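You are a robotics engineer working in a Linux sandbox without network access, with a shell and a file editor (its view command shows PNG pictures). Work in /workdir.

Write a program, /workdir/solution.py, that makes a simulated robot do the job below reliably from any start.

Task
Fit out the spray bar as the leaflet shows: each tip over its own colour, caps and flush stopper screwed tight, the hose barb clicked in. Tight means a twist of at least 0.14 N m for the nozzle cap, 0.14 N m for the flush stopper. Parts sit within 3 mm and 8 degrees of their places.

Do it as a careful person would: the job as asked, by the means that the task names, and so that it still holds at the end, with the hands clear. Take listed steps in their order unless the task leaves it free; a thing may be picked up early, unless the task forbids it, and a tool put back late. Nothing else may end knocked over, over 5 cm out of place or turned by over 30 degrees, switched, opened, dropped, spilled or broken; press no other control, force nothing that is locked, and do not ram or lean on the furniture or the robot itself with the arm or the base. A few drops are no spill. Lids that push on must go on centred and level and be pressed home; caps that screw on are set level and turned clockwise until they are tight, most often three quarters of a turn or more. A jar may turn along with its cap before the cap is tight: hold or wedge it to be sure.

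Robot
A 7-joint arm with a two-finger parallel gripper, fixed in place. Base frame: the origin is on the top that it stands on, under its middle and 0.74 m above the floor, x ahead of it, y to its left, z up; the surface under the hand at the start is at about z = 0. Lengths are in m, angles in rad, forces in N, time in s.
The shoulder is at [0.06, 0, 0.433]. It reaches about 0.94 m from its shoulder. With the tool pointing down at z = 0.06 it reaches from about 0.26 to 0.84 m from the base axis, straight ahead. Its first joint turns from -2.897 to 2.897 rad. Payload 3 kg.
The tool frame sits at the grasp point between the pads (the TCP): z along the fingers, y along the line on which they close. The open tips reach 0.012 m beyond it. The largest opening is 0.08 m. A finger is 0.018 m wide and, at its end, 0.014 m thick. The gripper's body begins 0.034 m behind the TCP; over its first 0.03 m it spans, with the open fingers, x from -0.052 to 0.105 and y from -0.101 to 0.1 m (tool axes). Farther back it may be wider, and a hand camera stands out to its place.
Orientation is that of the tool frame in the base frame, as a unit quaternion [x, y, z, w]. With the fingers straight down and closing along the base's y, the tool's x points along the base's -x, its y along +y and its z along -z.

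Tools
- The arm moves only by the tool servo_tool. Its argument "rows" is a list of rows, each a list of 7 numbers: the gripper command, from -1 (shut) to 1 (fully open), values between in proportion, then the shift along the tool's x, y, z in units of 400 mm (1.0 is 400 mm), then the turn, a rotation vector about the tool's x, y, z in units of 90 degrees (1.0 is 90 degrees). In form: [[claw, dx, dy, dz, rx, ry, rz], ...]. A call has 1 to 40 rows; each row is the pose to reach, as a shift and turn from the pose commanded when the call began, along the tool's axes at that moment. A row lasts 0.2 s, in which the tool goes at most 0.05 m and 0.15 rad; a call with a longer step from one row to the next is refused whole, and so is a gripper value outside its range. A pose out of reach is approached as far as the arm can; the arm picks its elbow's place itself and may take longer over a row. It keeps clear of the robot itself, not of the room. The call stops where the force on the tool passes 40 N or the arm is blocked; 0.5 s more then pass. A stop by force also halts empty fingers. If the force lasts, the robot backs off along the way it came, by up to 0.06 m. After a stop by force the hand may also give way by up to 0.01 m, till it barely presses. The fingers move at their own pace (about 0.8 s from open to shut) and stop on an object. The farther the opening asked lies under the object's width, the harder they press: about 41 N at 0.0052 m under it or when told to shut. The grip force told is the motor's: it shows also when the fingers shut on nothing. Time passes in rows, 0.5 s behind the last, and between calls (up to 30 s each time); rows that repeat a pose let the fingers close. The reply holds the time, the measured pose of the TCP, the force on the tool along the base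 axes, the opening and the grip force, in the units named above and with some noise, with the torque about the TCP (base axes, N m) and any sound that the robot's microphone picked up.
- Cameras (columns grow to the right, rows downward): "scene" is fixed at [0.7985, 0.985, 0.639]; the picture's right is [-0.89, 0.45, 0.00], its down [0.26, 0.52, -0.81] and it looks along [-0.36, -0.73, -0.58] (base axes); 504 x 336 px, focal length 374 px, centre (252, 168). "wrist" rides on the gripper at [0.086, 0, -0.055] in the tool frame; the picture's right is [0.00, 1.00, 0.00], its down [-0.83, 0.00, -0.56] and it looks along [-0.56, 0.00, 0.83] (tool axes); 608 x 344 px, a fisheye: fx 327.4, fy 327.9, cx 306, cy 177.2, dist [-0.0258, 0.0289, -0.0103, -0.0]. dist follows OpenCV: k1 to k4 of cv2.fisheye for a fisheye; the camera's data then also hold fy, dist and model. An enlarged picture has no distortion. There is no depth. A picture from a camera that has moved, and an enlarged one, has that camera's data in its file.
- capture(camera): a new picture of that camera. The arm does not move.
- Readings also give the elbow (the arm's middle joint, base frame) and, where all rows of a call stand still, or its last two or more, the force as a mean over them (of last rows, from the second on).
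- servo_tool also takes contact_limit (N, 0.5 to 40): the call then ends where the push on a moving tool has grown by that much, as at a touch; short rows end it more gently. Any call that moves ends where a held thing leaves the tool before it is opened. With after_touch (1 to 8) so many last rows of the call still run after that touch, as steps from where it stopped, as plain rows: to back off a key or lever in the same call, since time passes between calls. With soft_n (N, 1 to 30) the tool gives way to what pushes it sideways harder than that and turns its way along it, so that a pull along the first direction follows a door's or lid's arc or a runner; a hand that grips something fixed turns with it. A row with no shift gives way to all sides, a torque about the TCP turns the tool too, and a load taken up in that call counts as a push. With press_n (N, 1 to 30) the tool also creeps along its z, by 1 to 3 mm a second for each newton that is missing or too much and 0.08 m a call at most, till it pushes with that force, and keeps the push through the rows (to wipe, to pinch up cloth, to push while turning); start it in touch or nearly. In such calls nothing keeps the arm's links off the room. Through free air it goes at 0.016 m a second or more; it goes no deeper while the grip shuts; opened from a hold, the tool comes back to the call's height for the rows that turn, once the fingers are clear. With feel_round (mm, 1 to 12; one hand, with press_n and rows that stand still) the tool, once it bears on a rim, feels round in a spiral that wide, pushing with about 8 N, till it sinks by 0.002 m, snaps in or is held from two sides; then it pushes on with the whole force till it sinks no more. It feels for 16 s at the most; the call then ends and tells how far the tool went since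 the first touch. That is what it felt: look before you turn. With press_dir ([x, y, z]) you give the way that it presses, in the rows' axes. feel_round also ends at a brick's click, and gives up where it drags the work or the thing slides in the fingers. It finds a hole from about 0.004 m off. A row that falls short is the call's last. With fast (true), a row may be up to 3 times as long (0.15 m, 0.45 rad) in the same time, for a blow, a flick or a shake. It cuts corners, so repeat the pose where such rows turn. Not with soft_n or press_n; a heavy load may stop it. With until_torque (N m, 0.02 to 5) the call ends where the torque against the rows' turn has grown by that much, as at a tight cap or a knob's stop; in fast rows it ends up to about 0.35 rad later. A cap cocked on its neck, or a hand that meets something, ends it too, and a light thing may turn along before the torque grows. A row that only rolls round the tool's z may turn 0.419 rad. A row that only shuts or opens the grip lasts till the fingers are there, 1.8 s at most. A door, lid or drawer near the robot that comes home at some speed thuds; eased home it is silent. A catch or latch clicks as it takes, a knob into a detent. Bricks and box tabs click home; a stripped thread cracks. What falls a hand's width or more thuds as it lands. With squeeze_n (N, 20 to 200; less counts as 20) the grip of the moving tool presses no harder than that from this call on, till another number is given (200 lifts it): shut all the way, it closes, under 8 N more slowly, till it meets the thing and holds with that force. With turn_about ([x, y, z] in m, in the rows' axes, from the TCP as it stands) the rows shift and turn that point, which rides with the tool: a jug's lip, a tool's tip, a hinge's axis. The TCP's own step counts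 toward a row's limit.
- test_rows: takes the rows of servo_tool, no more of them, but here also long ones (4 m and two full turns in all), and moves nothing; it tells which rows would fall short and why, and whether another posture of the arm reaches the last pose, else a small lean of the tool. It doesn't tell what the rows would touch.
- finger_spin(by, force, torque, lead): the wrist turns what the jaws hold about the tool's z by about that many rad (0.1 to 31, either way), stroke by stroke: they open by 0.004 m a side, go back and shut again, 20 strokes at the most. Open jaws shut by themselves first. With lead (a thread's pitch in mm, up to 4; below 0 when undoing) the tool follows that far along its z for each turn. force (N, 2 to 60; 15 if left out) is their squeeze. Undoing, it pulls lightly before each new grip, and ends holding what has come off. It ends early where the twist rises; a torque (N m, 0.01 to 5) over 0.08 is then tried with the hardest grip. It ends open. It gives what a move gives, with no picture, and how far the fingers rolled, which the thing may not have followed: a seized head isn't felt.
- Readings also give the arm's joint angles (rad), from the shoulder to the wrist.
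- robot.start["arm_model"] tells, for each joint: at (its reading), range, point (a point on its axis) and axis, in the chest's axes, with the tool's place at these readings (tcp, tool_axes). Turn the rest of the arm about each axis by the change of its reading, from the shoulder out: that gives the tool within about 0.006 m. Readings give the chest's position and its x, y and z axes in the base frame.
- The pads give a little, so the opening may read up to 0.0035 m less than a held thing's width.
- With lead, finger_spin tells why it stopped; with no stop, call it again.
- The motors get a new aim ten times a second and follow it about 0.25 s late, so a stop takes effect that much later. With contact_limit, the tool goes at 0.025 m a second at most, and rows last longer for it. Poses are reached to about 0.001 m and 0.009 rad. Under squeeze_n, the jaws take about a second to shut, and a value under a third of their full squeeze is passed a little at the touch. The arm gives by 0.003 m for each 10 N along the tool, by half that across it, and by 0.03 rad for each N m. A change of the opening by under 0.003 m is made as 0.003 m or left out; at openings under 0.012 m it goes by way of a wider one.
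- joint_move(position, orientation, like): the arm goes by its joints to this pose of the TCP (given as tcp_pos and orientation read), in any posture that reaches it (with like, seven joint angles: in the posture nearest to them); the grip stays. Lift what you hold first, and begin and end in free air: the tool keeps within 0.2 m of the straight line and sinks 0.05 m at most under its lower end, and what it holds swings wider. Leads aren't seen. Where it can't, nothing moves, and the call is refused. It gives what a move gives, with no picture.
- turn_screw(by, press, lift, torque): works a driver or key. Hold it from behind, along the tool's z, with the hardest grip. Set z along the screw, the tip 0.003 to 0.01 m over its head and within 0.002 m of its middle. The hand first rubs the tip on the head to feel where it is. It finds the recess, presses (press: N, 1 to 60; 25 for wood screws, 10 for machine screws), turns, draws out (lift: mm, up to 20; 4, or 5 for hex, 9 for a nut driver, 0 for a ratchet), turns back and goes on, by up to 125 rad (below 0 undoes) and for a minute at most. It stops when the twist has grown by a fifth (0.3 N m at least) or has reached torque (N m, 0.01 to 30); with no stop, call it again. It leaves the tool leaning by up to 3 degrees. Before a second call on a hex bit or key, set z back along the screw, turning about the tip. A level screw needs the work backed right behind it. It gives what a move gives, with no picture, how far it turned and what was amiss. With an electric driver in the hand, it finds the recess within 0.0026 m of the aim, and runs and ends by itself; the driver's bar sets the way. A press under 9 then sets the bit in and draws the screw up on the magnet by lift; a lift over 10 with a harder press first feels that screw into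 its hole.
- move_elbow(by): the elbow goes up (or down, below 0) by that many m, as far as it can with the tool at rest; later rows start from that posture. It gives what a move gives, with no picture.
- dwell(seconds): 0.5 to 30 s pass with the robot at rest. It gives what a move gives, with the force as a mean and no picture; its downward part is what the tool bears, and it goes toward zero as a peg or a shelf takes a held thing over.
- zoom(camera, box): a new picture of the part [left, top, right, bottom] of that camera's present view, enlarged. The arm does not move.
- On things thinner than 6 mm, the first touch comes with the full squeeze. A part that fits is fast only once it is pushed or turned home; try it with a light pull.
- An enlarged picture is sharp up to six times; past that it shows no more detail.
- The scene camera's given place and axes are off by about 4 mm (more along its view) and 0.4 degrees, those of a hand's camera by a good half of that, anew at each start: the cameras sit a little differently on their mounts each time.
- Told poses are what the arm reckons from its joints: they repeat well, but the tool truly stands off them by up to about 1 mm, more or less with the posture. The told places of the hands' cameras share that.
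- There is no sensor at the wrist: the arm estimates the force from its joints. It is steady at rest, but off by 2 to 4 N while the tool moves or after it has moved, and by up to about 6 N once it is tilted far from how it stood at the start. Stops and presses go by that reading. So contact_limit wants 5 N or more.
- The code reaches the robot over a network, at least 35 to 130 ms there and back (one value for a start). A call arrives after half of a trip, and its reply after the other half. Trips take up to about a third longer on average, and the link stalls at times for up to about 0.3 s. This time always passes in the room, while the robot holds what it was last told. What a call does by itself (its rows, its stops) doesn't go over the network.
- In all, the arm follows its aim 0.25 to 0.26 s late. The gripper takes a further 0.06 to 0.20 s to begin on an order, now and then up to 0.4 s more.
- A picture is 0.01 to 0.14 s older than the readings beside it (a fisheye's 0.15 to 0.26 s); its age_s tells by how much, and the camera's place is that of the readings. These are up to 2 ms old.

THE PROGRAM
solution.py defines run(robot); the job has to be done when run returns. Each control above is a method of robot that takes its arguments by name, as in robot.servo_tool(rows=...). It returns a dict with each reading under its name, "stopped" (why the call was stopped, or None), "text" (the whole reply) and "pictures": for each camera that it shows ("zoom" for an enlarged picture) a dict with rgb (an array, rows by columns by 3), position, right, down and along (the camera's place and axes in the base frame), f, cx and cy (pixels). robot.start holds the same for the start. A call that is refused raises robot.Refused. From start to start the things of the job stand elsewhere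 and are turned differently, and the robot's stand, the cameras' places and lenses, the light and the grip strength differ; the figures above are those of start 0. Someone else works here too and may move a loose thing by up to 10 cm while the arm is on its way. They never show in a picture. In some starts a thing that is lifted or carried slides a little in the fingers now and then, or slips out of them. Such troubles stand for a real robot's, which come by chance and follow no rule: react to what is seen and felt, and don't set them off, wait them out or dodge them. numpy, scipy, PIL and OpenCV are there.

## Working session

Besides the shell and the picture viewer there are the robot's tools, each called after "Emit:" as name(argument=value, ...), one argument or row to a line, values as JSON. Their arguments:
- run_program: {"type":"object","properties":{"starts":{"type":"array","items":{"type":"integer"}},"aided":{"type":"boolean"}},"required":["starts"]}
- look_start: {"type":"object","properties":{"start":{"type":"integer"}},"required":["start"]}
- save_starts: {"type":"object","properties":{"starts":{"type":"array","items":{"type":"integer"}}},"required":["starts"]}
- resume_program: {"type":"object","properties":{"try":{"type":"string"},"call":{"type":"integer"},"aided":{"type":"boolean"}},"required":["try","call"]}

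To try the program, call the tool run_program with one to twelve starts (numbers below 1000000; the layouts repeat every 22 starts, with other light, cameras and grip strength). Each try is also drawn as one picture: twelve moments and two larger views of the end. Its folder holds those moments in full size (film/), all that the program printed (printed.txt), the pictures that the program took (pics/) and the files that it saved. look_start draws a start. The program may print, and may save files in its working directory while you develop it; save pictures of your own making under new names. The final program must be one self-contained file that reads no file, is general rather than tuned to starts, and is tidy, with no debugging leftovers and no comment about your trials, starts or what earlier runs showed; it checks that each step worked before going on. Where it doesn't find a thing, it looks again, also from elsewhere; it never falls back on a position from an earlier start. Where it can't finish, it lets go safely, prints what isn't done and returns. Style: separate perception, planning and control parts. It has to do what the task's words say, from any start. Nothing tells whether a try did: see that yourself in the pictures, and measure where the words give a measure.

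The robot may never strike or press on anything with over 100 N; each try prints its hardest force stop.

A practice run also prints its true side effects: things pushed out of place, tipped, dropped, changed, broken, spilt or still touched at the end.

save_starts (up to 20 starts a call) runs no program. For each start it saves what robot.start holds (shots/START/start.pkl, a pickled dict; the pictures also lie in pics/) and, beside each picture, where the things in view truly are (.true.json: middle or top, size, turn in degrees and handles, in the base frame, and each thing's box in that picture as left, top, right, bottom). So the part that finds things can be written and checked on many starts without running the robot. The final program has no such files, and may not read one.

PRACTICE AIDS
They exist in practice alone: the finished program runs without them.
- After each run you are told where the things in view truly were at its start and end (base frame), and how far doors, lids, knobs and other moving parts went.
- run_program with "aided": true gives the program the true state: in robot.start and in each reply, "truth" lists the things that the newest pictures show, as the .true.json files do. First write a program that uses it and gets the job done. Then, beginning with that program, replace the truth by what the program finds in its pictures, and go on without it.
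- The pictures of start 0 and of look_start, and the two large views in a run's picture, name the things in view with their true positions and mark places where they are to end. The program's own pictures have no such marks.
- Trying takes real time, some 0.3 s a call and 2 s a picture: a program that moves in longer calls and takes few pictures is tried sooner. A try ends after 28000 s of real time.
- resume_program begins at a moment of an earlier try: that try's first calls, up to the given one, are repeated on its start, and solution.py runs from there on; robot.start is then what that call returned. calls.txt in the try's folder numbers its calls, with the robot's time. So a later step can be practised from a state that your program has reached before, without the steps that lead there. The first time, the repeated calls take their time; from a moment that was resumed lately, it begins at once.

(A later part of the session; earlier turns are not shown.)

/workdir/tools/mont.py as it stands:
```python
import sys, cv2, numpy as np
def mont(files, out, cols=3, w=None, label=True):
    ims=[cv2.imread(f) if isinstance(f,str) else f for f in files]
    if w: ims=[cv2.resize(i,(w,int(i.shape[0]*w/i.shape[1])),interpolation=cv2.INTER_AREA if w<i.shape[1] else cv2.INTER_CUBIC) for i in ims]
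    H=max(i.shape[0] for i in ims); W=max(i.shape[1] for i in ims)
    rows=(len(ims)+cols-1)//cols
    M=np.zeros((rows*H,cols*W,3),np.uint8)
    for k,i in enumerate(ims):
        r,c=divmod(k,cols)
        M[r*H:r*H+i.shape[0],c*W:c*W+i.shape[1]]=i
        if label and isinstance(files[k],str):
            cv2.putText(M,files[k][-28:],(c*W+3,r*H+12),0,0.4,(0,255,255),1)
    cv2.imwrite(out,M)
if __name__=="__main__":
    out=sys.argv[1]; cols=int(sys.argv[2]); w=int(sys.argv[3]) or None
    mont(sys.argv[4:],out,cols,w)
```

View /tmp/m.png

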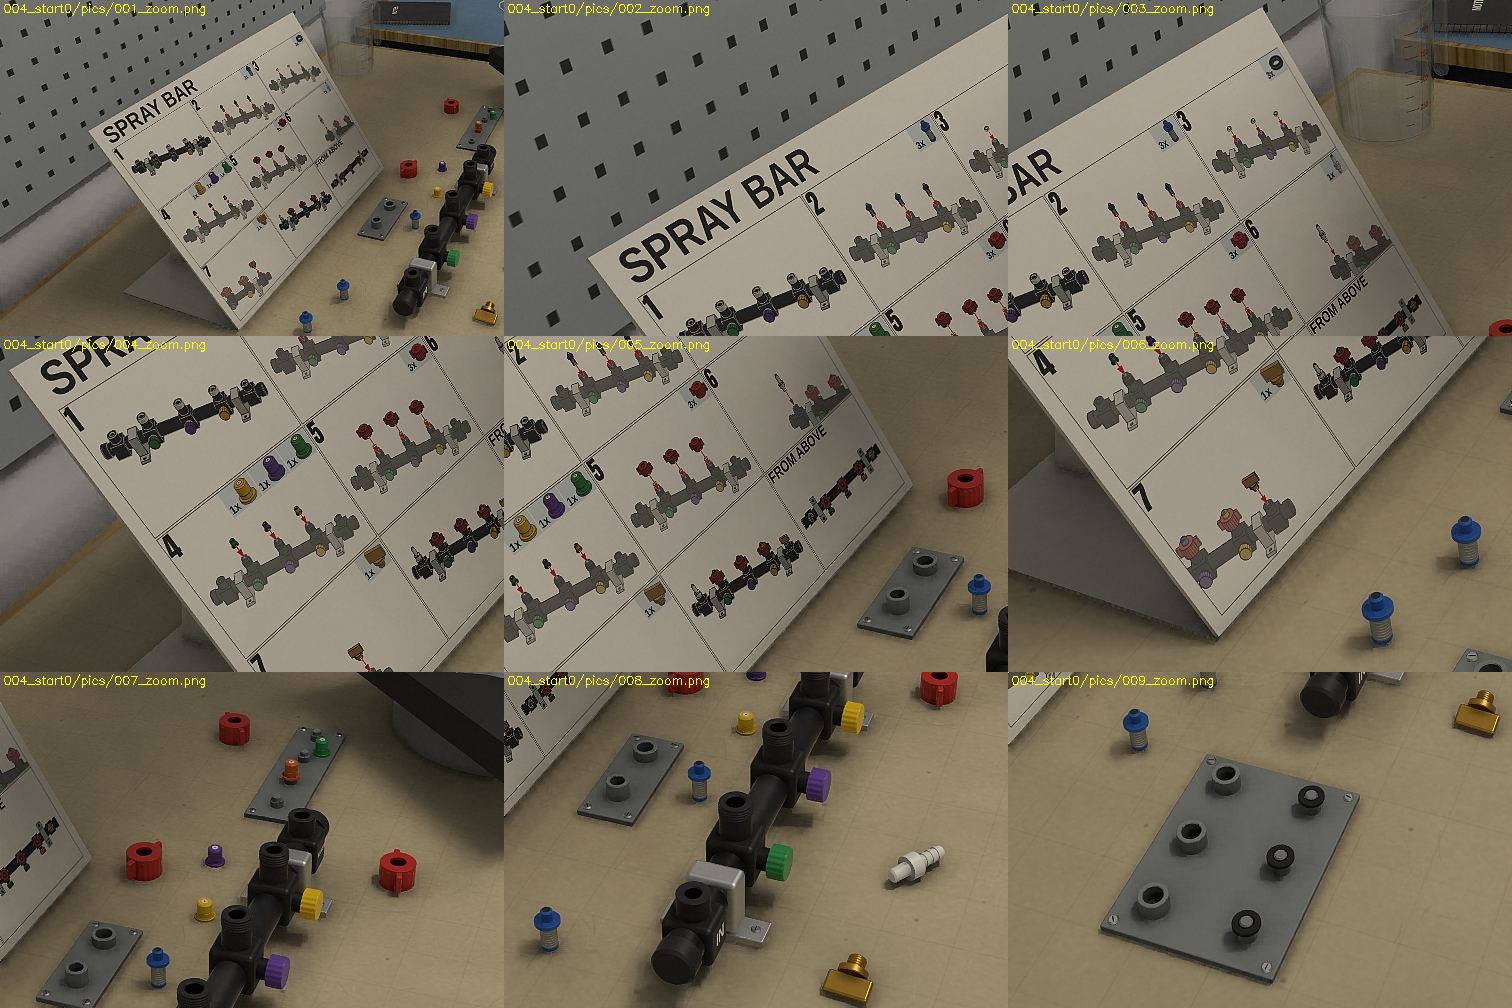

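View /tmp/m2.png

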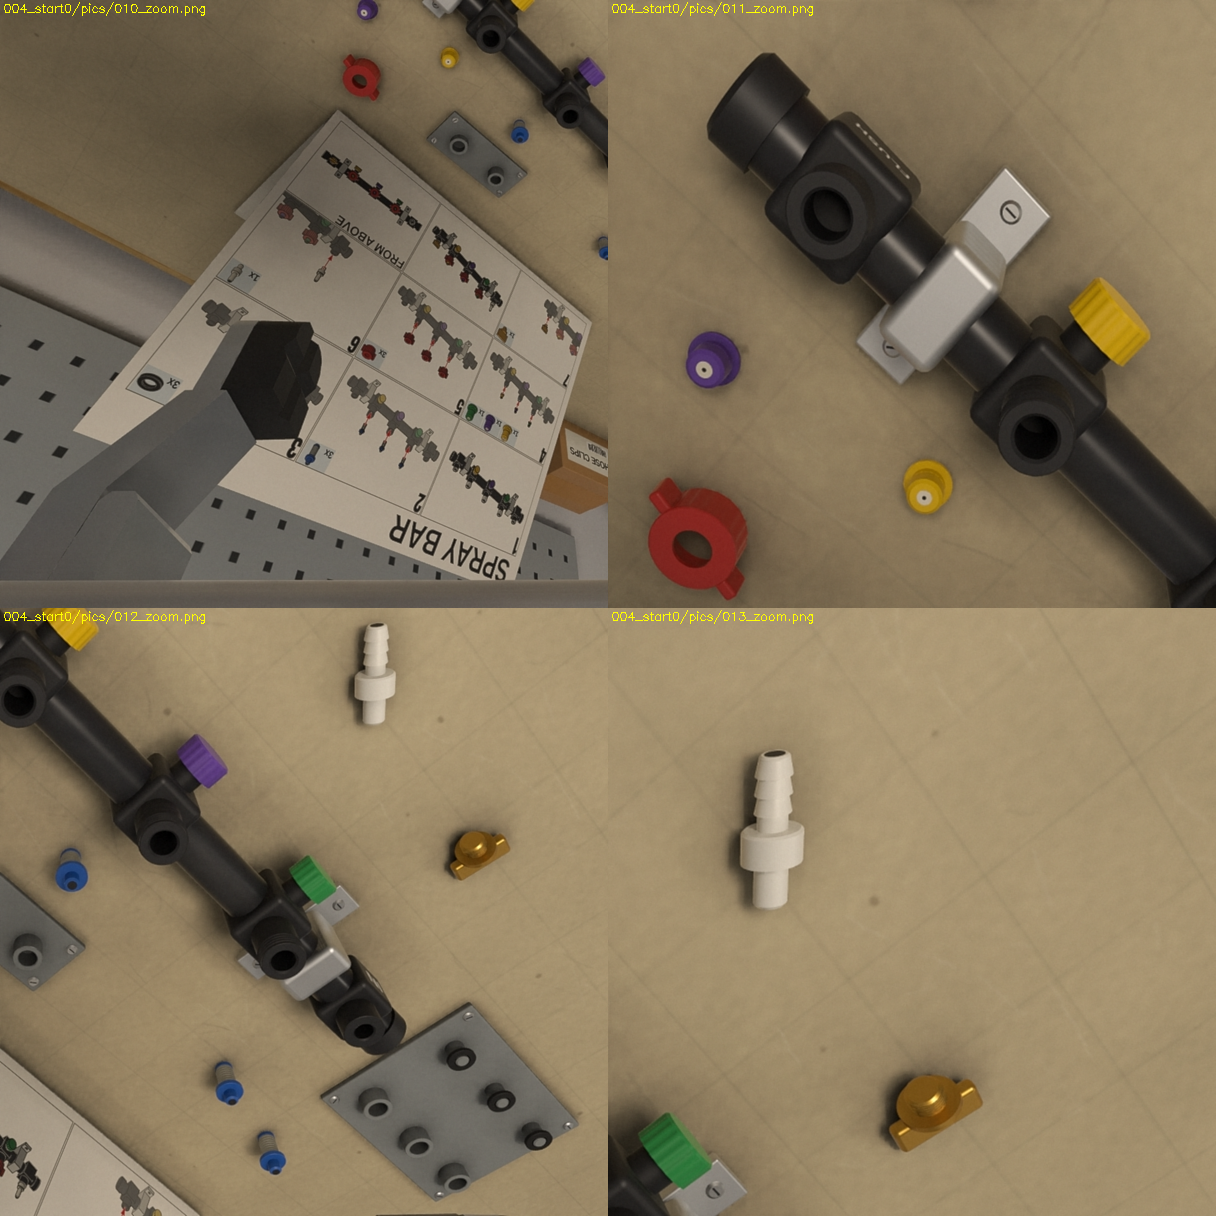

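View /workdir/runs/004_start0/film.png

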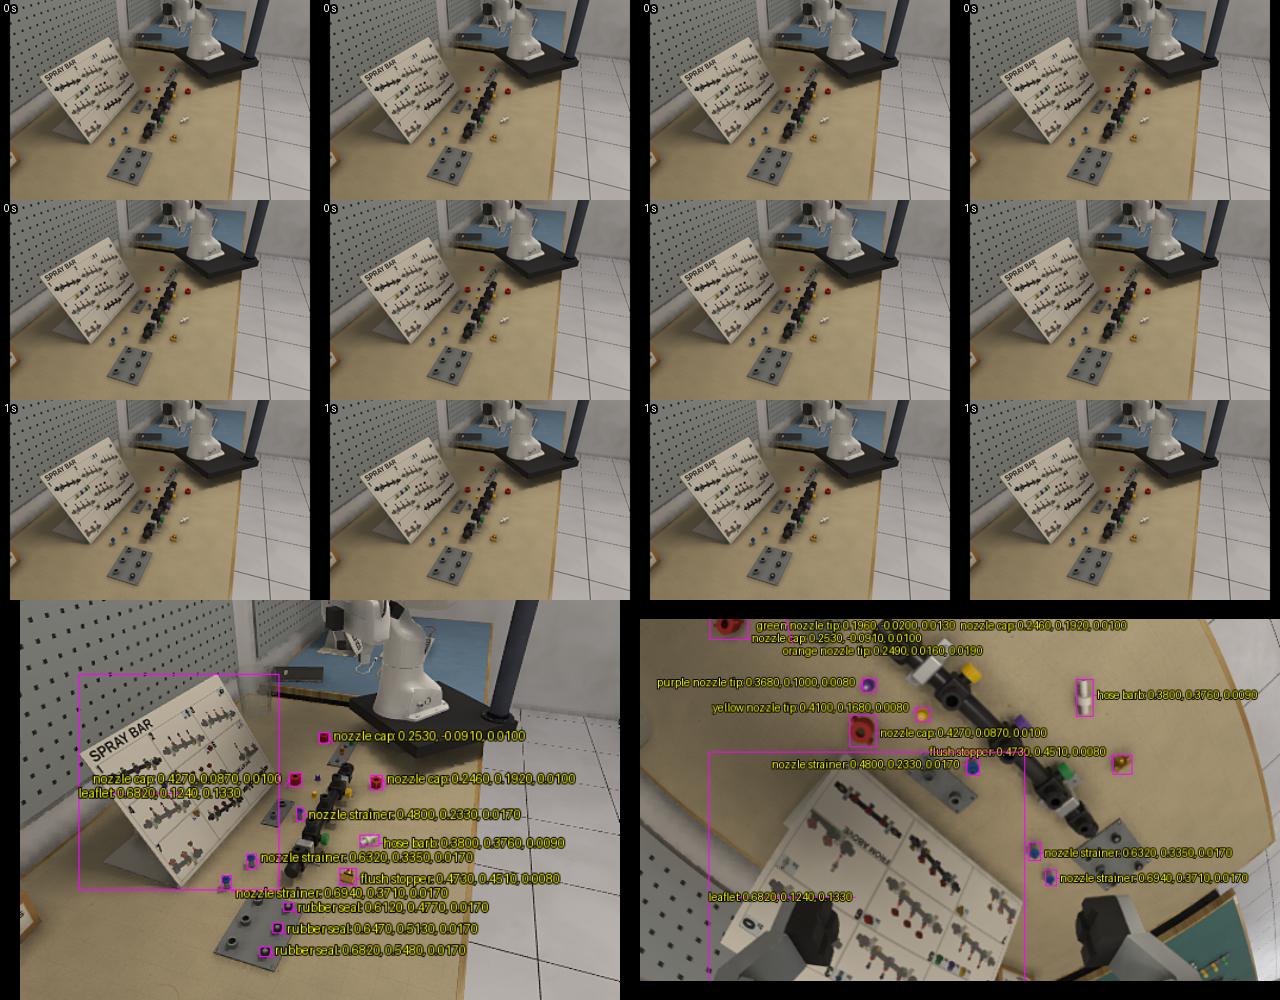

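```bash
cd /workdir; python3 - <<'EOF'
import json,pickle,numpy as np
for s in range(22):
    t=json.load(open(f'shots/{s}/pics/000_scene.true.json'))['things']
    t2=json.load(open(f'shots/{s}/pics/000_wrist.true.json'))['things']
    d=pickle.load(open(f'shots/{s}/start.pkl','rb'))
    print('==',s,len(t),len(t2),d['tcp_pos'],d['orientation'],d['pictures']['scene']['position'],d['pictures']['scene']['f'],d['pictures']['wrist']['f'])
    for x in sorted(t,key=lambda x:x['name']):
        print('   %-20s'%x['name'],x['centre'],'r=%.2f'%np.hypot(*x['centre'][:2]),x['yaw'],x['tilt'],x['foot_top_z'], x['size'] if s==0 or x['name']=='leaflet' else '')
EOF
```

```text
== 0 16 16 [0.3503, 0.2169, 0.3693] [0.0, 1.0, 0.0, 0.0] [0.7985 0.985  0.639 ] 374.3 327.4
   flush stopper        [0.473, 0.451, 0.008] r=0.65 131.0 114 [-0.006, 0.023] [0.03, 0.02, 0.028]
   green nozzle tip     [0.196, -0.02, 0.013] r=0.20 160.0 0 [0.005, 0.02] [0.017, 0.017, 0.015]
   hose barb            [0.38, 0.376, 0.009] r=0.53 -170.0 90 [0.0, 0.018] [0.018, 0.018, 0.046]
   leaflet              [0.682, 0.124, 0.133] r=0.69 -138.0 0 [0.0, 0.265] [0.42, 0.193, 0.265]
   nozzle cap           [0.253, -0.091, 0.01] r=0.27 83.0 0 [0.0, 0.02] [0.044, 0.03, 0.02]
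   nozzle cap           [0.246, 0.192, 0.01] r=0.31 -120.0 0 [0.0, 0.02] [0.044, 0.03, 0.02]
   nozzle cap           [0.427, 0.087, 0.01] r=0.44 28.0 0 [0.0, 0.02] [0.044, 0.03, 0.02]
   nozzle strainer      [0.694, 0.371, 0.017] r=0.79 -89.0 0 [0.0, 0.033] [0.017, 0.017, 0.033]
   nozzle strainer      [0.632, 0.335, 0.017] r=0.72 43.0 0 [0.0, 0.033] [0.017, 0.017, 0.033]
   nozzle strainer      [0.48, 0.233, 0.017] r=0.53 107.0 0 [0.0, 0.033] [0.017, 0.017, 0.033]
   orange nozzle tip    [0.249, 0.016, 0.019] r=0.25 -135.0 0 [0.011, 0.026] [0.017, 0.017, 0.015]
   purple nozzle tip    [0.368, 0.1, 0.008] r=0.38 -150.0 0 [0.0, 0.015] [0.017, 0.017, 0.015]
   rubber seal          [0.682, 0.548, 0.017] r=0.87 -135.0 0 [0.015, 0.018] [0.017, 0.017, 0.003]
   rubber seal          [0.647, 0.513, 0.017] r=0.83 -135.0 0 [0.015, 0.018] [0.017, 0.017, 0.003]
   rubber seal          [0.612, 0.477, 0.017] r=0.78 -135.0 0 [0.015, 0.018] [0.017, 0.017, 0.003]
   yellow nozzle tip    [0.41, 0.168, 0.008] r=0.44 42.0 0 [0.0, 0.015] [0.017, 0.017, 0.015]
== 1 16 16 [0.4972, 0.0553, 0.2889] [0.001, 1.0, 0.0, 0.0] [0.754  0.9618 0.6968] 387.8 327.4
   flush stopper        [0.297, 0.219, 0.008] r=0.37 14.0 114 [-0.006, 0.023] 
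   green nozzle tip     [0.406, 0.008, 0.008] r=0.41 60.0 0 [0.0, 0.015] 
   hose barb            [0.465, -0.052, 0.009] r=0.47 -97.0 90 [0.0, 0.018] 
   leaflet              [0.661, -0.097, 0.133] r=0.67 -131.0 0 [0.0, 0.265] [0.42, 0.193, 0.265]
   nozzle cap           [0.362, -0.132, 0.01] r=0.39 114.0 0 [0.0, 0.02] 
   nozzle cap           [0.4, -0.077, 0.01] r=0.41 -38.0 0 [0.0, 0.02] 
   nozzle cap           [0.46, 0.032, 0.01] r=0.46 -172.0 0 [0.0, 0.02] 
   nozzle strainer      [0.575, 0.583, 0.017] r=0.82 -137.0 0 [0.0, 0.033] 
   nozzle strainer      [0.571, 0.378, 0.017] r=0.68 -78.0 0 [0.0, 0.033] 
   nozzle strainer      [0.684, 0.267, 0.017] r=0.73 -87.0 0 [0.0, 0.033] 
   orange nozzle tip    [0.284, -0.091, 0.019] r=0.30 -135.0 0 [0.011, 0.026] 
   purple nozzle tip    [0.325, 0.006, 0.008] r=0.33 106.0 0 [0.0, 0.015] 
   rubber seal          [0.718, 0.442, 0.017] r=0.84 -135.0 0 [0.015, 0.018] 
   rubber seal          [0.682, 0.406, 0.017] r=0.79 -135.0 0 [0.015, 0.018] 
   rubber seal          [0.647, 0.371, 0.017] r=0.75 -135.0 0 [0.015, 0.018] 
   yellow nozzle tip    [0.225, -0.231, 0.008] r=0.32 -157.0 0 [0.0, 0.015] 
== 2 16 16 [0.3693, -0.3218, 0.2722] [0.0, 1.0, 0.0, 0.0] [1.1947 0.2518 0.6323] 445.5 327.4
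   flush stopper        [0.458, -0.136, 0.008] r=0.48 -81.0 114 [-0.006, 0.023] 
   green nozzle tip     [0.196, -0.117, 0.008] r=0.23 -52.0 0 [0.0, 0.015] 
   hose barb            [0.662, -0.3, 0.009] r=0.73 93.0 90 [0.0, 0.018] 
   leaflet              [0.513, -0.557, 0.133] r=0.76 -170.0 0 [0.0, 0.265] [0.42, 0.193, 0.265]
   nozzle cap           [0.31, -0.375, 0.01] r=0.49 87.0 0 [0.0, 0.02] 
   nozzle cap           [0.441, -0.054, 0.01] r=0.44 125.0 0 [0.0, 0.02] 
   nozzle cap           [0.211, -0.399, 0.01] r=0.45 109.0 0 [0.0, 0.02] 
   nozzle strainer      [0.605, -0.113, 0.017] r=0.62 -115.0 0 [0.0, 0.033] 
   nozzle strainer      [0.545, -0.055, 0.017] r=0.55 -101.0 0 [0.0, 0.033] 
   nozzle strainer      [0.359, -0.267, 0.017] r=0.45 -36.0 0 [0.0, 0.033] 
   orange nozzle tip    [0.137, -0.265, 0.019] r=0.30 180.0 0 [0.011, 0.026] 
   purple nozzle tip    [0.3, -0.281, 0.008] r=0.41 -54.0 0 [0.0, 0.015] 
   rubber seal          [0.82, -0.195, 0.017] r=0.84 -180.0 0 [0.015, 0.018] 
   rubber seal          [0.77, -0.195, 0.017] r=0.79 -180.0 0 [0.015, 0.018] 
   rubber seal          [0.72, -0.195, 0.017] r=0.75 -180.0 0 [0.015, 0.018] 
   yellow nozzle tip    [0.233, -0.307, 0.008] r=0.39 -39.0 0 [0.0, 0.015] 
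== 3 11 11 [0.2657, 0.4065, 0.307] [0.001, 1.0, 0.0, 0.001] [0.2298 0.3551 1.1237] 436.4 327.4
   flush stopper        [0.426, -0.048, 0.008] r=0.43 -171.0 114 [-0.006, 0.023] 
   green nozzle tip     [0.482, 0.04, 0.008] r=0.48 -177.0 0 [0.0, 0.015] 
   hose barb            [0.444, 0.331, 0.009] r=0.55 56.0 90 [0.0, 0.018] 
   nozzle cap           [0.372, 0.254, 0.01] r=0.45 111.0 0 [0.0, 0.02] 
   nozzle cap           [0.311, 0.089, 0.01] r=0.32 -127.0 0 [0.0, 0.02] 
   nozzle cap           [0.388, -0.137, 0.01] r=0.41 -83.0 0 [0.0, 0.02] 
   nozzle strainer      [0.578, 0.519, 0.017] r=0.78 98.0 0 [0.0, 0.033] 
   nozzle strainer      [0.525, 0.327, 0.017] r=0.62 85.0 0 [0.0, 0.033] 
   nozzle strainer      [0.494, 0.285, 0.017] r=0.57 -125.0 0 [0.0, 0.033] 
   purple nozzle tip    [0.256, -0.178, 0.008] r=0.31 99.0 0 [0.0, 0.015] 
   yellow nozzle tip    [0.49, 0.104, 0.008] r=0.50 -173.0 0 [0.0, 0.015] 
== 4 14 14 [0.3263, 0.2361, 0.3604] [0.0, 1.0, 0.0, 0.0] [0.8861 1.026  0.4875] 409.0 327.4
   flush stopper        [0.614, 0.153, 0.008] r=0.63 -70.0 114 [-0.006, 0.023] 
   green nozzle tip     [0.4, -0.096, 0.008] r=0.41 -55.0 0 [0.0, 0.015] 
   hose barb            [0.86, 0.233, 0.009] r=0.89 116.0 90 [0.0, 0.018] 
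   nozzle cap           [0.261, 0.204, 0.01] r=0.33 90.0 0 [0.0, 0.02] 
   nozzle cap           [0.38, 0.024, 0.01] r=0.38 38.0 0 [0.0, 0.02] 
   nozzle cap           [0.448, -0.013, 0.01] r=0.45 48.0 0 [0.0, 0.02] 
   nozzle strainer      [0.637, 0.569, 0.017] r=0.85 -58.0 0 [0.0, 0.033] 
   nozzle strainer      [0.513, 0.325, 0.017] r=0.61 29.0 0 [0.0, 0.033] 
   nozzle strainer      [0.432, 0.264, 0.017] r=0.51 174.0 0 [0.0, 0.033] 
   purple nozzle tip    [0.211, -0.199, 0.008] r=0.29 -101.0 0 [0.0, 0.015] 
   rubber seal          [0.718, 0.442, 0.017] r=0.84 -135.0 0 [0.015, 0.018] 
   rubber seal          [0.682, 0.406, 0.017] r=0.79 -135.0 0 [0.015, 0.018] 
   rubber seal          [0.647, 0.371, 0.017] r=0.75 -135.0 0 [0.015, 0.018] 
   yellow nozzle tip    [0.526, -0.024, 0.008] r=0.53 -100.0 0 [0.0, 0.015] 
== 5 16 16 [0.4364, 0.2125, 0.3431] [0.001, 1.0, 0.001, 0.001] [0.6109 1.0324 0.777 ] 441.5 327.4
   flush stopper        [0.447, 0.402, 0.008] r=0.60 -57.0 114 [-0.006, 0.023] 
   green nozzle tip     [0.287, 0.277, 0.008] r=0.40 -111.0 0 [0.0, 0.015] 
   hose barb            [0.699, 0.425, 0.009] r=0.82 -54.0 90 [-0.002, 0.02] 
   leaflet              [0.666, 0.029, 0.133] r=0.67 -137.0 0 [0.0, 0.265] [0.42, 0.193, 0.265]
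   nozzle cap           [0.468, 0.103, 0.01] r=0.48 -123.0 0 [0.0, 0.02] 
   nozzle cap           [0.334, -0.021, 0.01] r=0.33 146.0 0 [0.0, 0.02] 
   nozzle cap           [0.26, 0.125, 0.01] r=0.29 -126.0 0 [0.0, 0.02] 
   nozzle strainer      [0.415, 0.452, 0.017] r=0.61 -64.0 0 [0.0, 0.033] 
   nozzle strainer      [0.523, 0.611, 0.017] r=0.80 -57.0 0 [0.0, 0.033] 
   nozzle strainer      [0.687, 0.259, 0.017] r=0.73 -59.0 0 [0.0, 0.033] 
   orange nozzle tip    [0.249, 0.016, 0.019] r=0.25 -135.0 0 [0.011, 0.026] 
   purple nozzle tip    [0.365, 0.062, 0.008] r=0.37 -9.0 0 [0.0, 0.015] 
   rubber seal          [0.682, 0.548, 0.017] r=0.87 -135.0 0 [0.015, 0.018] 
   rubber seal          [0.647, 0.513, 0.017] r=0.83 -135.0 0 [0.015, 0.018] 
   rubber seal          [0.612, 0.477, 0.017] r=0.78 -135.0 0 [0.015, 0.018] 
   yellow nozzle tip    [0.35, 0.31, 0.008] r=0.47 -21.0 0 [0.0, 0.015] 
== 6 15 15 [0.492, 0.2669, 0.2748] [-0.001, 1.0, 0.0, 0.0] [-0.2616  0.4398  0.8836] 435.1 327.4
   flush stopper        [0.522, 0.308, 0.008] r=0.61 164.0 114 [-0.006, 0.023] 
   green nozzle tip     [0.458, 0.153, 0.008] r=0.48 0.0 0 [0.0, 0.015] 
   hose barb            [0.345, -0.032, 0.009] r=0.35 110.0 90 [0.0, 0.018] 
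   leaflet              [0.754, 0.13, 0.133] r=0.77 -144.0 0 [0.0, 0.265] [0.42, 0.193, 0.265]
   nozzle cap           [0.411, -0.005, 0.01] r=0.41 -138.0 0 [0.0, 0.02] 
   nozzle cap           [0.301, 0.249, 0.01] r=0.39 173.0 0 [0.0, 0.02] 
   nozzle strainer      [0.623, 0.217, 0.017] r=0.66 140.0 0 [0.0, 0.033] 
   nozzle strainer      [0.624, 0.291, 0.017] r=0.69 -82.0 0 [0.0, 0.033] 
   nozzle strainer      [0.576, 0.636, 0.017] r=0.86 -62.0 0 [0.0, 0.033] 
   orange nozzle tip    [0.249, 0.016, 0.019] r=0.25 -135.0 0 [0.011, 0.026] 
   purple nozzle tip    [0.299, 0.042, 0.013] r=0.30 -54.0 0 [0.005, 0.02] 
   rubber seal          [0.682, 0.548, 0.017] r=0.87 -135.0 0 [0.015, 0.018] 
   rubber seal          [0.647, 0.513, 0.017] r=0.83 -135.0 0 [0.015, 0.018] 
   rubber seal          [0.612, 0.477, 0.017] r=0.78 -135.0 0 [0.015, 0.018] 
   yellow nozzle tip    [0.373, 0.044, 0.008] r=0.38 90.0 0 [0.0, 0.015] 
== 7 15 15 [0.4292, -0.2289, 0.2902] [0.0, 1.0, 0.0, 0.0] [1.0549 0.0194 0.7806] 426.1 327.4
   flush stopper        [0.404, -0.025, 0.008] r=0.40 142.0 114 [-0.006, 0.023] 
   green nozzle tip     [0.333, -0.234, 0.008] r=0.41 4.0 0 [0.0, 0.015] 
   hose barb            [0.539, -0.217, 0.009] r=0.58 66.0 90 [0.0, 0.018] 
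   leaflet              [0.443, -0.501, 0.133] r=0.67 167.0 0 [0.0, 0.265] [0.42, 0.193, 0.265]
   nozzle cap           [0.458, -0.114, 0.01] r=0.47 57.0 0 [0.0, 0.02] 
   nozzle cap           [0.268, -0.222, 0.01] r=0.35 51.0 0 [0.0, 0.02] 
   nozzle cap           [0.199, -0.318, 0.01] r=0.38 171.0 0 [0.0, 0.02] 
   nozzle strainer      [0.605, -0.292, 0.017] r=0.67 -98.0 0 [0.0, 0.033] 
   nozzle strainer      [0.592, -0.22, 0.017] r=0.63 -3.0 0 [0.0, 0.033] 
   nozzle strainer      [0.315, -0.082, 0.017] r=0.33 53.0 0 [0.0, 0.033] 
   orange nozzle tip    [0.087, -0.215, 0.019] r=0.23 180.0 0 [0.011, 0.026] 
   rubber seal          [0.77, -0.145, 0.017] r=0.78 -180.0 0 [0.015, 0.018] 
   rubber seal          [0.72, -0.145, 0.017] r=0.73 -180.0 0 [0.015, 0.018] 
   rubber seal          [0.67, -0.145, 0.017] r=0.69 -180.0 0 [0.015, 0.018] 
   yellow nozzle tip    [0.427, -0.194, 0.008] r=0.47 167.0 0 [0.0, 0.015] 
== 8 15 15 [0.5066, 0.238, 0.2685] [0.001, 1.0, 0.0, -0.001] [0.8023 1.0429 0.4261] 461.6 327.4
   flush stopper        [0.449, 0.033, 0.008] r=0.45 35.0 114 [-0.006, 0.023] 
   green nozzle tip     [0.39, -0.063, 0.008] r=0.40 14.0 0 [0.0, 0.015] 
   hose barb            [0.499, 0.253, 0.009] r=0.56 -81.0 90 [0.0, 0.018] 
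   leaflet              [0.703, -0.05, 0.133] r=0.70 -127.0 0 [0.0, 0.265] [0.42, 0.193, 0.265]
   nozzle cap           [0.587, 0.193, 0.01] r=0.62 88.0 0 [0.0, 0.02] 
   nozzle cap           [0.421, -0.179, 0.01] r=0.46 -4.0 0 [0.0, 0.02] 
   nozzle cap           [0.315, 0.217, 0.01] r=0.38 105.0 0 [0.0, 0.02] 
   nozzle strainer      [0.657, 0.498, 0.017] r=0.82 26.0 0 [0.0, 0.033] 
   nozzle strainer      [0.796, 0.282, 0.017] r=0.84 107.0 0 [0.0, 0.033] 
   nozzle strainer      [0.744, 0.228, 0.017] r=0.78 93.0 0 [0.0, 0.033] 
   orange nozzle tip    [0.32, -0.055, 0.019] r=0.32 -135.0 0 [0.011, 0.026] 
   rubber seal          [0.753, 0.477, 0.017] r=0.89 -135.0 0 [0.015, 0.018] 
   rubber seal          [0.718, 0.442, 0.017] r=0.84 -135.0 0 [0.015, 0.018] 
   rubber seal          [0.682, 0.406, 0.017] r=0.79 -135.0 0 [0.015, 0.018] 
   yellow nozzle tip    [0.404, 0.238, 0.008] r=0.47 -66.0 0 [0.0, 0.015] 
== 9 16 16 [0.3832, -0.2094, 0.2894] [0.0, 1.0, 0.0, 0.0] [0.9982 0.4949 0.7502] 461.6 327.4
   flush stopper        [0.061, -0.259, 0.008] r=0.27 -162.0 114 [-0.006, 0.023] 
   green nozzle tip     [0.365, -0.072, 0.008] r=0.37 -98.0 0 [0.0, 0.015] 
   hose barb            [0.513, -0.033, 0.009] r=0.51 -50.0 90 [0.0, 0.018] 
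   leaflet              [0.472, -0.492, 0.133] r=0.68 -173.0 0 [0.0, 0.265] [0.42, 0.193, 0.265]
   nozzle cap           [0.439, -0.003, 0.01] r=0.44 95.0 0 [0.0, 0.02] 
   nozzle cap           [0.259, -0.021, 0.01] r=0.26 112.0 0 [0.0, 0.02] 
   nozzle cap           [0.255, -0.284, 0.01] r=0.38 142.0 0 [0.0, 0.02] 
   nozzle strainer      [0.752, -0.244, 0.007] r=0.79 -25.0 82 [-0.005, 0.02] 
   nozzle strainer      [0.897, -0.091, 0.017] r=0.90 -68.0 0 [0.0, 0.033] 
   nozzle strainer      [0.595, -0.242, 0.017] r=0.64 53.0 0 [0.0, 0.033] 
   orange nozzle tip    [0.137, -0.215, 0.019] r=0.25 180.0 0 [0.011, 0.026] 
   purple nozzle tip    [0.318, -0.293, 0.008] r=0.43 -78.0 0 [0.0, 0.015] 
   rubber seal          [0.82, -0.145, 0.017] r=0.83 -180.0 0 [0.015, 0.018] 
   rubber seal          [0.77, -0.145, 0.017] r=0.78 -180.0 0 [0.015, 0.018] 
   rubber seal          [0.72, -0.145, 0.017] r=0.73 -180.0 0 [0.015, 0.018] 
   yellow nozzle tip    [0.282, -0.224, 0.008] r=0.36 68.0 0 [0.0, 0.015] 
== 10 16 16 [0.452, 0.0742, 0.3248] [0.001, 1.0, 0.002, -0.002] [0.6499 0.966  0.6775] 417.1 327.4
   flush stopper        [0.51, 0.294, 0.008] r=0.59 -115.0 114 [-0.006, 0.023] 
   green nozzle tip     [0.327, -0.108, 0.008] r=0.34 179.0 0 [0.0, 0.015] 
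   hose barb            [0.595, 0.157, 0.014] r=0.62 -160.0 90 [0.005, 0.023] 
   leaflet              [0.779, 0.07, 0.133] r=0.78 -125.0 0 [0.0, 0.265] [0.42, 0.193, 0.265]
   nozzle cap           [0.451, 0.047, 0.01] r=0.45 92.0 0 [0.0, 0.02] 
   nozzle cap           [0.281, -0.191, 0.01] r=0.34 50.0 0 [0.0, 0.02] 
   nozzle cap           [0.581, -0.107, 0.01] r=0.59 14.0 0 [0.0, 0.02] 
   nozzle strainer      [0.626, 0.456, 0.017] r=0.77 16.0 0 [0.0, 0.033] 
   nozzle strainer      [0.475, 0.312, 0.017] r=0.57 150.0 0 [0.0, 0.033] 
   nozzle strainer      [0.672, 0.229, 0.017] r=0.71 -95.0 0 [0.0, 0.033] 
   orange nozzle tip    [0.32, -0.055, 0.019] r=0.32 -135.0 0 [0.011, 0.026] 
   purple nozzle tip    [0.342, 0.085, 0.008] r=0.35 -108.0 0 [0.0, 0.015] 
   rubber seal          [0.753, 0.477, 0.017] r=0.89 -135.0 0 [0.015, 0.018] 
   rubber seal          [0.718, 0.442, 0.017] r=0.84 -135.0 0 [0.015, 0.018] 
   rubber seal          [0.682, 0.406, 0.017] r=0.79 -135.0 0 [0.015, 0.018] 
   yellow nozzle tip    [0.498, 0.018, 0.008] r=0.50 -60.0 0 [0.0, 0.015] 
== 11 11 11 [0.3456, -0.4284, 0.3017] [0.001, 1.0, 0.0, 0.0] [0.4309 0.1229 1.0959] 355.3 327.4
   flush stopper        [0.447, 0.068, 0.008] r=0.45 -117.0 114 [-0.006, 0.023] 
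   green nozzle tip     [0.278, -0.1, 0.008] r=0.30 146.0 0 [0.0, 0.015] 
   hose barb            [0.333, -0.168, 0.009] r=0.37 -27.0 90 [0.0, 0.018] 
   leaflet              [0.443, -0.41, 0.133] r=0.60 179.0 0 [0.0, 0.265] [0.42, 0.193, 0.265]
   nozzle cap           [0.317, 0.057, 0.01] r=0.32 -175.0 0 [0.0, 0.02] 
   nozzle cap           [0.277, -0.219, 0.01] r=0.35 4.0 0 [0.0, 0.02] 
   nozzle cap           [0.21, -0.256, 0.01] r=0.33 27.0 0 [0.0, 0.02] 
   nozzle strainer      [0.758, -0.177, 0.017] r=0.78 71.0 0 [0.0, 0.033] 
   nozzle strainer      [0.755, 0.019, 0.017] r=0.76 35.0 0 [0.0, 0.033] 
   nozzle strainer      [0.609, -0.001, 0.017] r=0.61 90.0 0 [0.0, 0.033] 
   purple nozzle tip    [0.22, -0.161, 0.008] r=0.27 -95.0 0 [0.0, 0.015] 
== 12 13 13 [0.4101, -0.2592, 0.2705] [-0.001, 1.0, 0.0, 0.0] [ 0.878  -0.6457  0.9312] 453.3 327.4
   flush stopper        [0.259, -0.384, 0.008] r=0.46 53.0 114 [-0.006, 0.023] 
   green nozzle tip     [0.088, -0.23, 0.008] r=0.25 28.0 0 [0.0, 0.015] 
   hose barb            [0.256, -0.468, 0.009] r=0.53 -79.0 90 [0.0, 0.018] 
   nozzle cap           [0.251, -0.224, 0.01] r=0.34 170.0 0 [0.0, 0.02] 
   nozzle cap           [0.142, -0.39, 0.01] r=0.42 -38.0 0 [0.0, 0.02] 
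   nozzle cap           [-0.009, -0.332, 0.01] r=0.33 118.0 0 [0.0, 0.02] 
   nozzle strainer      [0.474, -0.673, 0.022] r=0.82 -43.0 0 [0.005, 0.038] 
   nozzle strainer      [0.303, -0.576, 0.017] r=0.65 -64.0 0 [0.0, 0.033] 
   nozzle strainer      [0.546, -0.46, 0.017] r=0.71 -143.0 0 [0.0, 0.033] 
   purple nozzle tip    [-0.122, -0.252, 0.008] r=0.28 100.0 0 [0.0, 0.015] 
   rubber seal          [0.548, -0.682, 0.017] r=0.87 135.0 0 [0.015, 0.018] 
   rubber seal          [0.513, -0.647, 0.017] r=0.83 135.0 0 [0.015, 0.018] 
   rubber seal          [0.478, -0.611, 0.017] r=0.78 135.0 0 [0.015, 0.018] 
== 13 14 14 [0.4817, 0.056, 0.2988] [0.001, 1.0, 0.0, 0.0] [0.6497 0.0971 1.0689] 387.4 327.4
   flush stopper        [0.425, -0.176, 0.008] r=0.46 -107.0 114 [-0.006, 0.023] 
   green nozzle tip     [0.216, -0.178, 0.008] r=0.28 91.0 0 [0.0, 0.015] 
   hose barb            [0.289, -0.264, 0.009] r=0.39 -91.0 90 [-0.002, 0.02] 
   nozzle cap           [0.208, -0.296, 0.01] r=0.36 -61.0 0 [0.0, 0.02] 
   nozzle cap           [0.29, -0.353, 0.01] r=0.46 -42.0 0 [0.0, 0.02] 
   nozzle cap           [0.16, -0.39, 0.01] r=0.42 -60.0 0 [0.0, 0.02] 
   nozzle strainer      [0.862, -0.213, 0.017] r=0.89 60.0 0 [0.0, 0.033] 
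   nozzle strainer      [0.489, -0.153, 0.017] r=0.51 -69.0 0 [0.0, 0.033] 
   nozzle strainer      [0.442, -0.337, 0.022] r=0.56 -104.0 0 [0.005, 0.038] 
   purple nozzle tip    [0.298, -0.134, 0.008] r=0.33 -54.0 0 [0.0, 0.015] 
   rubber seal          [0.77, -0.195, 0.017] r=0.79 -180.0 0 [0.015, 0.018] 
   rubber seal          [0.72, -0.195, 0.017] r=0.75 -180.0 0 [0.015, 0.018] 
   rubber seal          [0.67, -0.195, 0.017] r=0.70 -180.0 0 [0.015, 0.018] 
   yellow nozzle tip    [0.336, -0.251, 0.008] r=0.42 176.0 0 [0.0, 0.015] 
== 14 16 16 [0.4849, 0.0141, 0.3542] [0.0, 1.0, 0.0, 0.0] [0.2148 0.4799 1.1035] 379.4 327.4
   flush stopper        [0.386, 0.478, 0.008] r=0.61 -127.0 114 [-0.006, 0.023] 
   green nozzle tip     [0.445, 0.175, 0.008] r=0.48 7.0 0 [0.0, 0.015] 
   hose barb            [0.291, 0.314, 0.009] r=0.43 85.0 90 [0.0, 0.018] 
   leaflet              [0.588, 0.057, 0.133] r=0.59 -133.0 0 [0.0, 0.265] [0.42, 0.193, 0.265]
   nozzle cap           [0.216, 0.288, 0.01] r=0.36 131.0 0 [0.0, 0.02] 
   nozzle cap           [0.306, 0.019, 0.01] r=0.31 112.0 0 [0.0, 0.02] 
   nozzle cap           [0.234, 0.209, 0.01] r=0.31 30.0 0 [0.0, 0.02] 
   nozzle strainer      [0.75, 0.306, 0.017] r=0.81 -142.0 0 [0.0, 0.033] 
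   nozzle strainer      [0.677, 0.364, 0.017] r=0.77 133.0 0 [0.0, 0.033] 
   nozzle strainer      [0.594, 0.265, 0.017] r=0.65 134.0 0 [0.0, 0.033] 
   orange nozzle tip    [0.214, 0.051, 0.019] r=0.22 -135.0 0 [0.011, 0.026] 
   purple nozzle tip    [0.189, -0.074, 0.008] r=0.20 89.0 0 [0.0, 0.015] 
   rubber seal          [0.647, 0.583, 0.017] r=0.87 -135.0 0 [0.015, 0.018] 
   rubber seal          [0.612, 0.548, 0.017] r=0.82 -135.0 0 [0.015, 0.018] 
   rubber seal          [0.576, 0.513, 0.017] r=0.77 -135.0 0 [0.015, 0.018] 
   yellow nozzle tip    [0.392, 0.044, 0.008] r=0.39 37.0 0 [0.0, 0.015] 
== 15 16 16 [0.5503, -0.0777, 0.2884] [0.0, 1.0, 0.0, 0.0] [0.263 0.515 1.122] 442.3 327.4
   flush stopper        [0.363, 0.168, 0.008] r=0.40 168.0 114 [-0.006, 0.023] 
   green nozzle tip     [0.373, -0.084, 0.008] r=0.38 -111.0 0 [0.0, 0.015] 
   hose barb            [0.427, 0.373, 0.009] r=0.57 -82.0 90 [0.0, 0.018] 
   leaflet              [0.576, -0.083, 0.133] r=0.58 -136.0 0 [0.0, 0.265] [0.42, 0.193, 0.265]
   nozzle cap           [0.24, 0.157, 0.01] r=0.29 -11.0 0 [0.0, 0.02] 
   nozzle cap           [0.173, -0.277, 0.01] r=0.33 -80.0 0 [0.0, 0.02] 
   nozzle cap           [0.315, -0.105, 0.01] r=0.33 104.0 0 [0.0, 0.02] 
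   nozzle strainer      [0.644, 0.207, 0.017] r=0.68 57.0 0 [0.0, 0.033] 
   nozzle strainer      [0.573, 0.219, 0.017] r=0.61 -59.0 0 [0.0, 0.033] 
   nozzle strainer      [0.746, 0.407, 0.017] r=0.85 5.0 0 [0.0, 0.033] 
   orange nozzle tip    [0.214, -0.161, 0.019] r=0.27 -135.0 0 [0.011, 0.026] 
   purple nozzle tip    [0.294, -0.248, 0.008] r=0.38 134.0 0 [0.0, 0.015] 
   rubber seal          [0.647, 0.371, 0.017] r=0.75 -135.0 0 [0.015, 0.018] 
   rubber seal          [0.612, 0.336, 0.017] r=0.70 -135.0 0 [0.015, 0.018] 
   rubber seal          [0.576, 0.3, 0.017] r=0.65 -135.0 0 [0.015, 0.018] 
   yellow nozzle tip    [0.42, 0.055, 0.008] r=0.42 -92.0 0 [0.0, 0.015] 
== 16 15 15 [0.4207, -0.0571, 0.3367] [0.0, 1.0, 0.0, 0.0] [0.2525 0.3967 1.1226] 428.8 327.4
   flush stopper        [0.353, -0.005, 0.008] r=0.35 -13.0 114 [-0.006, 0.023] 
   green nozzle tip     [0.277, 0.038, 0.008] r=0.28 -162.0 0 [0.0, 0.015] 
   hose barb            [0.244, 0.082, 0.009] r=0.26 -62.0 90 [0.0, 0.018] 
   leaflet              [0.611, -0.153, 0.133] r=0.63 -144.0 0 [0.0, 0.265] [0.42, 0.193, 0.265]
   nozzle cap           [0.464, -0.059, 0.01] r=0.47 -88.0 0 [0.0, 0.02] 
   nozzle cap           [0.303, 0.2, 0.01] r=0.36 -59.0 0 [0.0, 0.02] 
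   nozzle cap           [0.311, -0.163, 0.01] r=0.35 141.0 0 [0.0, 0.02] 
   nozzle strainer      [0.647, 0.539, 0.017] r=0.84 -5.0 0 [0.0, 0.033] 
   nozzle strainer      [0.741, 0.352, 0.022] r=0.82 -117.0 0 [0.005, 0.038] 
   nozzle strainer      [0.614, 0.329, 0.017] r=0.70 -154.0 0 [0.0, 0.033] 
   orange nozzle tip    [0.284, -0.091, 0.019] r=0.30 -135.0 0 [0.011, 0.026] 
   purple nozzle tip    [0.39, -0.156, 0.008] r=0.42 100.0 0 [0.0, 0.015] 
   rubber seal          [0.682, 0.406, 0.017] r=0.79 -135.0 0 [0.015, 0.018] 
   rubber seal          [0.647, 0.371, 0.017] r=0.75 -135.0 0 [0.015, 0.018] 
   yellow nozzle tip    [0.433, 0.056, 0.008] r=0.44 -7.0 0 [0.0, 0.015] 
== 17 14 14 [0.3843, 0.3165, 0.2992] [0.001, 1.0, 0.001, 0.0] [0.6721 0.953  0.7088] 440.1 327.4
   flush stopper        [0.391, -0.088, 0.008] r=0.40 21.0 114 [-0.006, 0.023] 
   green nozzle tip     [0.456, 0.054, 0.008] r=0.46 150.0 0 [0.0, 0.015] 
   hose barb            [0.477, 0.412, 0.009] r=0.63 -73.0 90 [0.0, 0.018] 
   nozzle cap           [0.413, 0.149, 0.01] r=0.44 44.0 0 [0.0, 0.02] 
   nozzle cap           [0.394, 0.019, 0.01] r=0.39 -45.0 0 [0.0, 0.02] 
   nozzle cap           [0.323, 0.138, 0.01] r=0.35 84.0 0 [0.0, 0.02] 
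   nozzle strainer      [0.855, 0.194, 0.017] r=0.88 138.0 0 [0.0, 0.033] 
   nozzle strainer      [0.646, 0.229, 0.017] r=0.69 -58.0 0 [0.0, 0.033] 
   nozzle strainer      [0.529, 0.491, 0.017] r=0.72 117.0 0 [0.0, 0.033] 
   purple nozzle tip    [0.247, -0.178, 0.008] r=0.30 -139.0 0 [0.0, 0.015] 
   rubber seal          [0.718, 0.442, 0.017] r=0.84 -135.0 0 [0.015, 0.018] 
   rubber seal          [0.682, 0.406, 0.017] r=0.79 -135.0 0 [0.015, 0.018] 
   rubber seal          [0.647, 0.371, 0.017] r=0.75 -135.0 0 [0.015, 0.018] 
   yellow nozzle tip    [0.291, 0.09, 0.008] r=0.30 166.0 0 [0.0, 0.015] 
== 18 15 15 [0.428, -0.08, 0.3388] [0.001, 1.0, 0.002, 0.001] [ 1.2354 -0.0812  0.7495] 386.4 327.4
   flush stopper        [0.431, -0.262, 0.008] r=0.50 -81.0 114 [-0.006, 0.023] 
   green nozzle tip     [0.286, -0.093, 0.008] r=0.30 74.0 0 [0.0, 0.015] 
   hose barb            [0.273, -0.163, 0.009] r=0.32 39.0 90 [0.0, 0.018] 
   nozzle cap           [0.3, -0.384, 0.01] r=0.49 5.0 0 [0.0, 0.02] 
   nozzle cap           [0.231, -0.404, 0.01] r=0.47 77.0 0 [0.0, 0.02] 
   nozzle cap           [0.398, -0.379, 0.01] r=0.55 67.0 0 [0.0, 0.02] 
   nozzle strainer      [0.622, -0.103, 0.017] r=0.63 -124.0 0 [0.0, 0.033] 
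   nozzle strainer      [0.627, -0.02, 0.017] r=0.63 -58.0 0 [0.0, 0.033] 
   nozzle strainer      [0.815, -0.047, 0.017] r=0.82 -159.0 0 [0.0, 0.033] 
   orange nozzle tip    [0.187, -0.265, 0.019] r=0.32 180.0 0 [0.011, 0.026] 
   purple nozzle tip    [0.284, -0.215, 0.008] r=0.36 20.0 0 [0.0, 0.015] 
   rubber seal          [0.87, -0.195, 0.017] r=0.89 -180.0 0 [0.015, 0.018] 
   rubber seal          [0.82, -0.195, 0.017] r=0.84 -180.0 0 [0.015, 0.018] 
   rubber seal          [0.77, -0.195, 0.017] r=0.79 -180.0 0 [0.015, 0.018] 
   yellow nozzle tip    [0.121, -0.275, 0.013] r=0.30 -125.0 0 [0.005, 0.02] 
== 19 14 14 [0.5083, 0.0914, 0.3694] [0.0, 1.0, 0.0, 0.0] [0.4016 0.962  0.8089] 450.1 327.4
   flush stopper        [0.425, 0.125, 0.008] r=0.44 -97.0 114 [-0.006, 0.023] 
   green nozzle tip     [0.217, -0.166, 0.008] r=0.27 75.0 0 [0.0, 0.015] 
   hose barb            [0.339, -0.062, 0.009] r=0.34 -82.0 90 [0.0, 0.018] 
   leaflet              [0.675, -0.035, 0.133] r=0.68 -129.0 0 [0.0, 0.265] [0.42, 0.193, 0.265]
   nozzle cap           [0.253, 0.147, 0.01] r=0.29 106.0 0 [0.0, 0.02] 
   nozzle cap           [0.299, 0.194, 0.01] r=0.36 -145.0 0 [0.0, 0.02] 
   nozzle cap           [0.361, 0.062, 0.01] r=0.37 -70.0 0 [0.0, 0.02] 
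   nozzle strainer      [0.718, 0.271, 0.017] r=0.77 -101.0 0 [0.0, 0.033] 
   nozzle strainer      [0.409, 0.217, 0.017] r=0.46 -16.0 0 [0.0, 0.033] 
   nozzle strainer      [0.748, 0.479, 0.017] r=0.89 -137.0 0 [0.0, 0.033] 
   rubber seal          [0.647, 0.442, 0.017] r=0.78 -135.0 0 [0.015, 0.018] 
   rubber seal          [0.612, 0.406, 0.017] r=0.73 -135.0 0 [0.015, 0.018] 
   rubber seal          [0.576, 0.371, 0.017] r=0.69 -135.0 0 [0.015, 0.018] 
   yellow nozzle tip    [0.402, -0.015, 0.008] r=0.40 127.0 0 [0.0, 0.015] 
== 20 16 16 [0.453, -0.1246, 0.2822] [0.0, 1.0, 0.0, 0.0] [0.3085 0.4532 1.1045] 392.3 327.4
   flush stopper        [0.536, 0.362, 0.008] r=0.65 16.0 114 [-0.006, 0.023] 
   green nozzle tip     [0.551, 0.018, 0.008] r=0.55 -169.0 0 [0.0, 0.015] 
   hose barb            [0.42, -0.065, 0.009] r=0.42 142.0 90 [0.0, 0.018] 
   leaflet              [0.721, 0.002, 0.133] r=0.72 -135.0 0 [0.0, 0.265] [0.42, 0.193, 0.265]
   nozzle cap           [0.475, 0.111, 0.01] r=0.49 11.0 0 [0.0, 0.02] 
   nozzle cap           [0.363, 0.227, 0.01] r=0.43 -114.0 0 [0.0, 0.02] 
   nozzle cap           [0.195, -0.029, 0.01] r=0.20 -13.0 0 [0.0, 0.02] 
   nozzle strainer      [0.731, 0.272, 0.017] r=0.78 162.0 0 [0.0, 0.033] 
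   nozzle strainer      [0.538, 0.435, 0.017] r=0.69 92.0 0 [0.0, 0.033] 
   nozzle strainer      [0.683, 0.223, 0.017] r=0.72 169.0 0 [0.0, 0.033] 
   orange nozzle tip    [0.32, -0.055, 0.019] r=0.32 -135.0 0 [0.011, 0.026] 
   purple nozzle tip    [0.358, -0.168, 0.008] r=0.40 -153.0 0 [0.0, 0.015] 
   rubber seal          [0.753, 0.477, 0.017] r=0.89 -135.0 0 [0.015, 0.018] 
   rubber seal          [0.718, 0.442, 0.017] r=0.84 -135.0 0 [0.015, 0.018] 
   rubber seal          [0.682, 0.406, 0.017] r=0.79 -135.0 0 [0.015, 0.018] 
   yellow nozzle tip    [0.304, 0.055, 0.008] r=0.31 -78.0 0 [0.0, 0.015] 
== 21 15 15 [0.4081, -0.1431, 0.2915] [0.0, 1.0, 0.0, 0.0] [0.2169 0.2846 1.0242] 406.4 327.4
   flush stopper        [0.659, 0.13, 0.008] r=0.67 83.0 114 [-0.006, 0.023] 
   green nozzle tip     [0.291, 0.151, 0.008] r=0.33 87.0 0 [0.0, 0.015] 
   hose barb            [0.515, 0.34, 0.009] r=0.62 115.0 90 [0.0, 0.018] 
   leaflet              [0.745, -0.015, 0.133] r=0.75 -139.0 0 [0.0, 0.265] [0.42, 0.193, 0.265]
   measuring jug        [0.424, -0.453, 0.073] r=0.62 -152.0 0 [0.0, 0.145] 
   nozzle cap           [0.509, 0.047, 0.01] r=0.51 101.0 0 [0.0, 0.02] 
   nozzle cap           [0.46, 0.213, 0.01] r=0.51 124.0 0 [0.0, 0.02] 
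   nozzle cap           [0.367, 0.269, 0.01] r=0.46 61.0 0 [0.0, 0.02] 
   nozzle strainer      [0.849, 0.238, 0.017] r=0.88 -27.0 0 [0.0, 0.033] 
   nozzle strainer      [0.489, 0.303, 0.017] r=0.58 -19.0 0 [0.0, 0.033] 
   nozzle strainer      [0.698, 0.218, 0.017] r=0.73 -88.0 0 [0.0, 0.033] 
   orange nozzle tip    [0.32, -0.055, 0.019] r=0.32 -135.0 0 [0.011, 0.026] 
   purple nozzle tip    [0.318, 0.054, 0.008] r=0.32 -22.0 0 [0.0, 0.015] 
   rubber seal          [0.718, 0.442, 0.017] r=0.84 -135.0 0 [0.015, 0.018] 
   yellow nozzle tip    [0.397, 0.023, 0.008] r=0.40 125.0 0 [0.0, 0.015] 
```

```bash
cd /workdir; python3 tools/mont.py /tmp/m.png 3 0 $(for i in $(seq 0 11); do echo shots/$i/pics/000_scene.png; done); python3 tools/mont.py /tmp/m2.png 3 0 $(for i in $(seq 12 21); do echo shots/$i/pics/000_scene.png; done)
```

```text
(no output)
```

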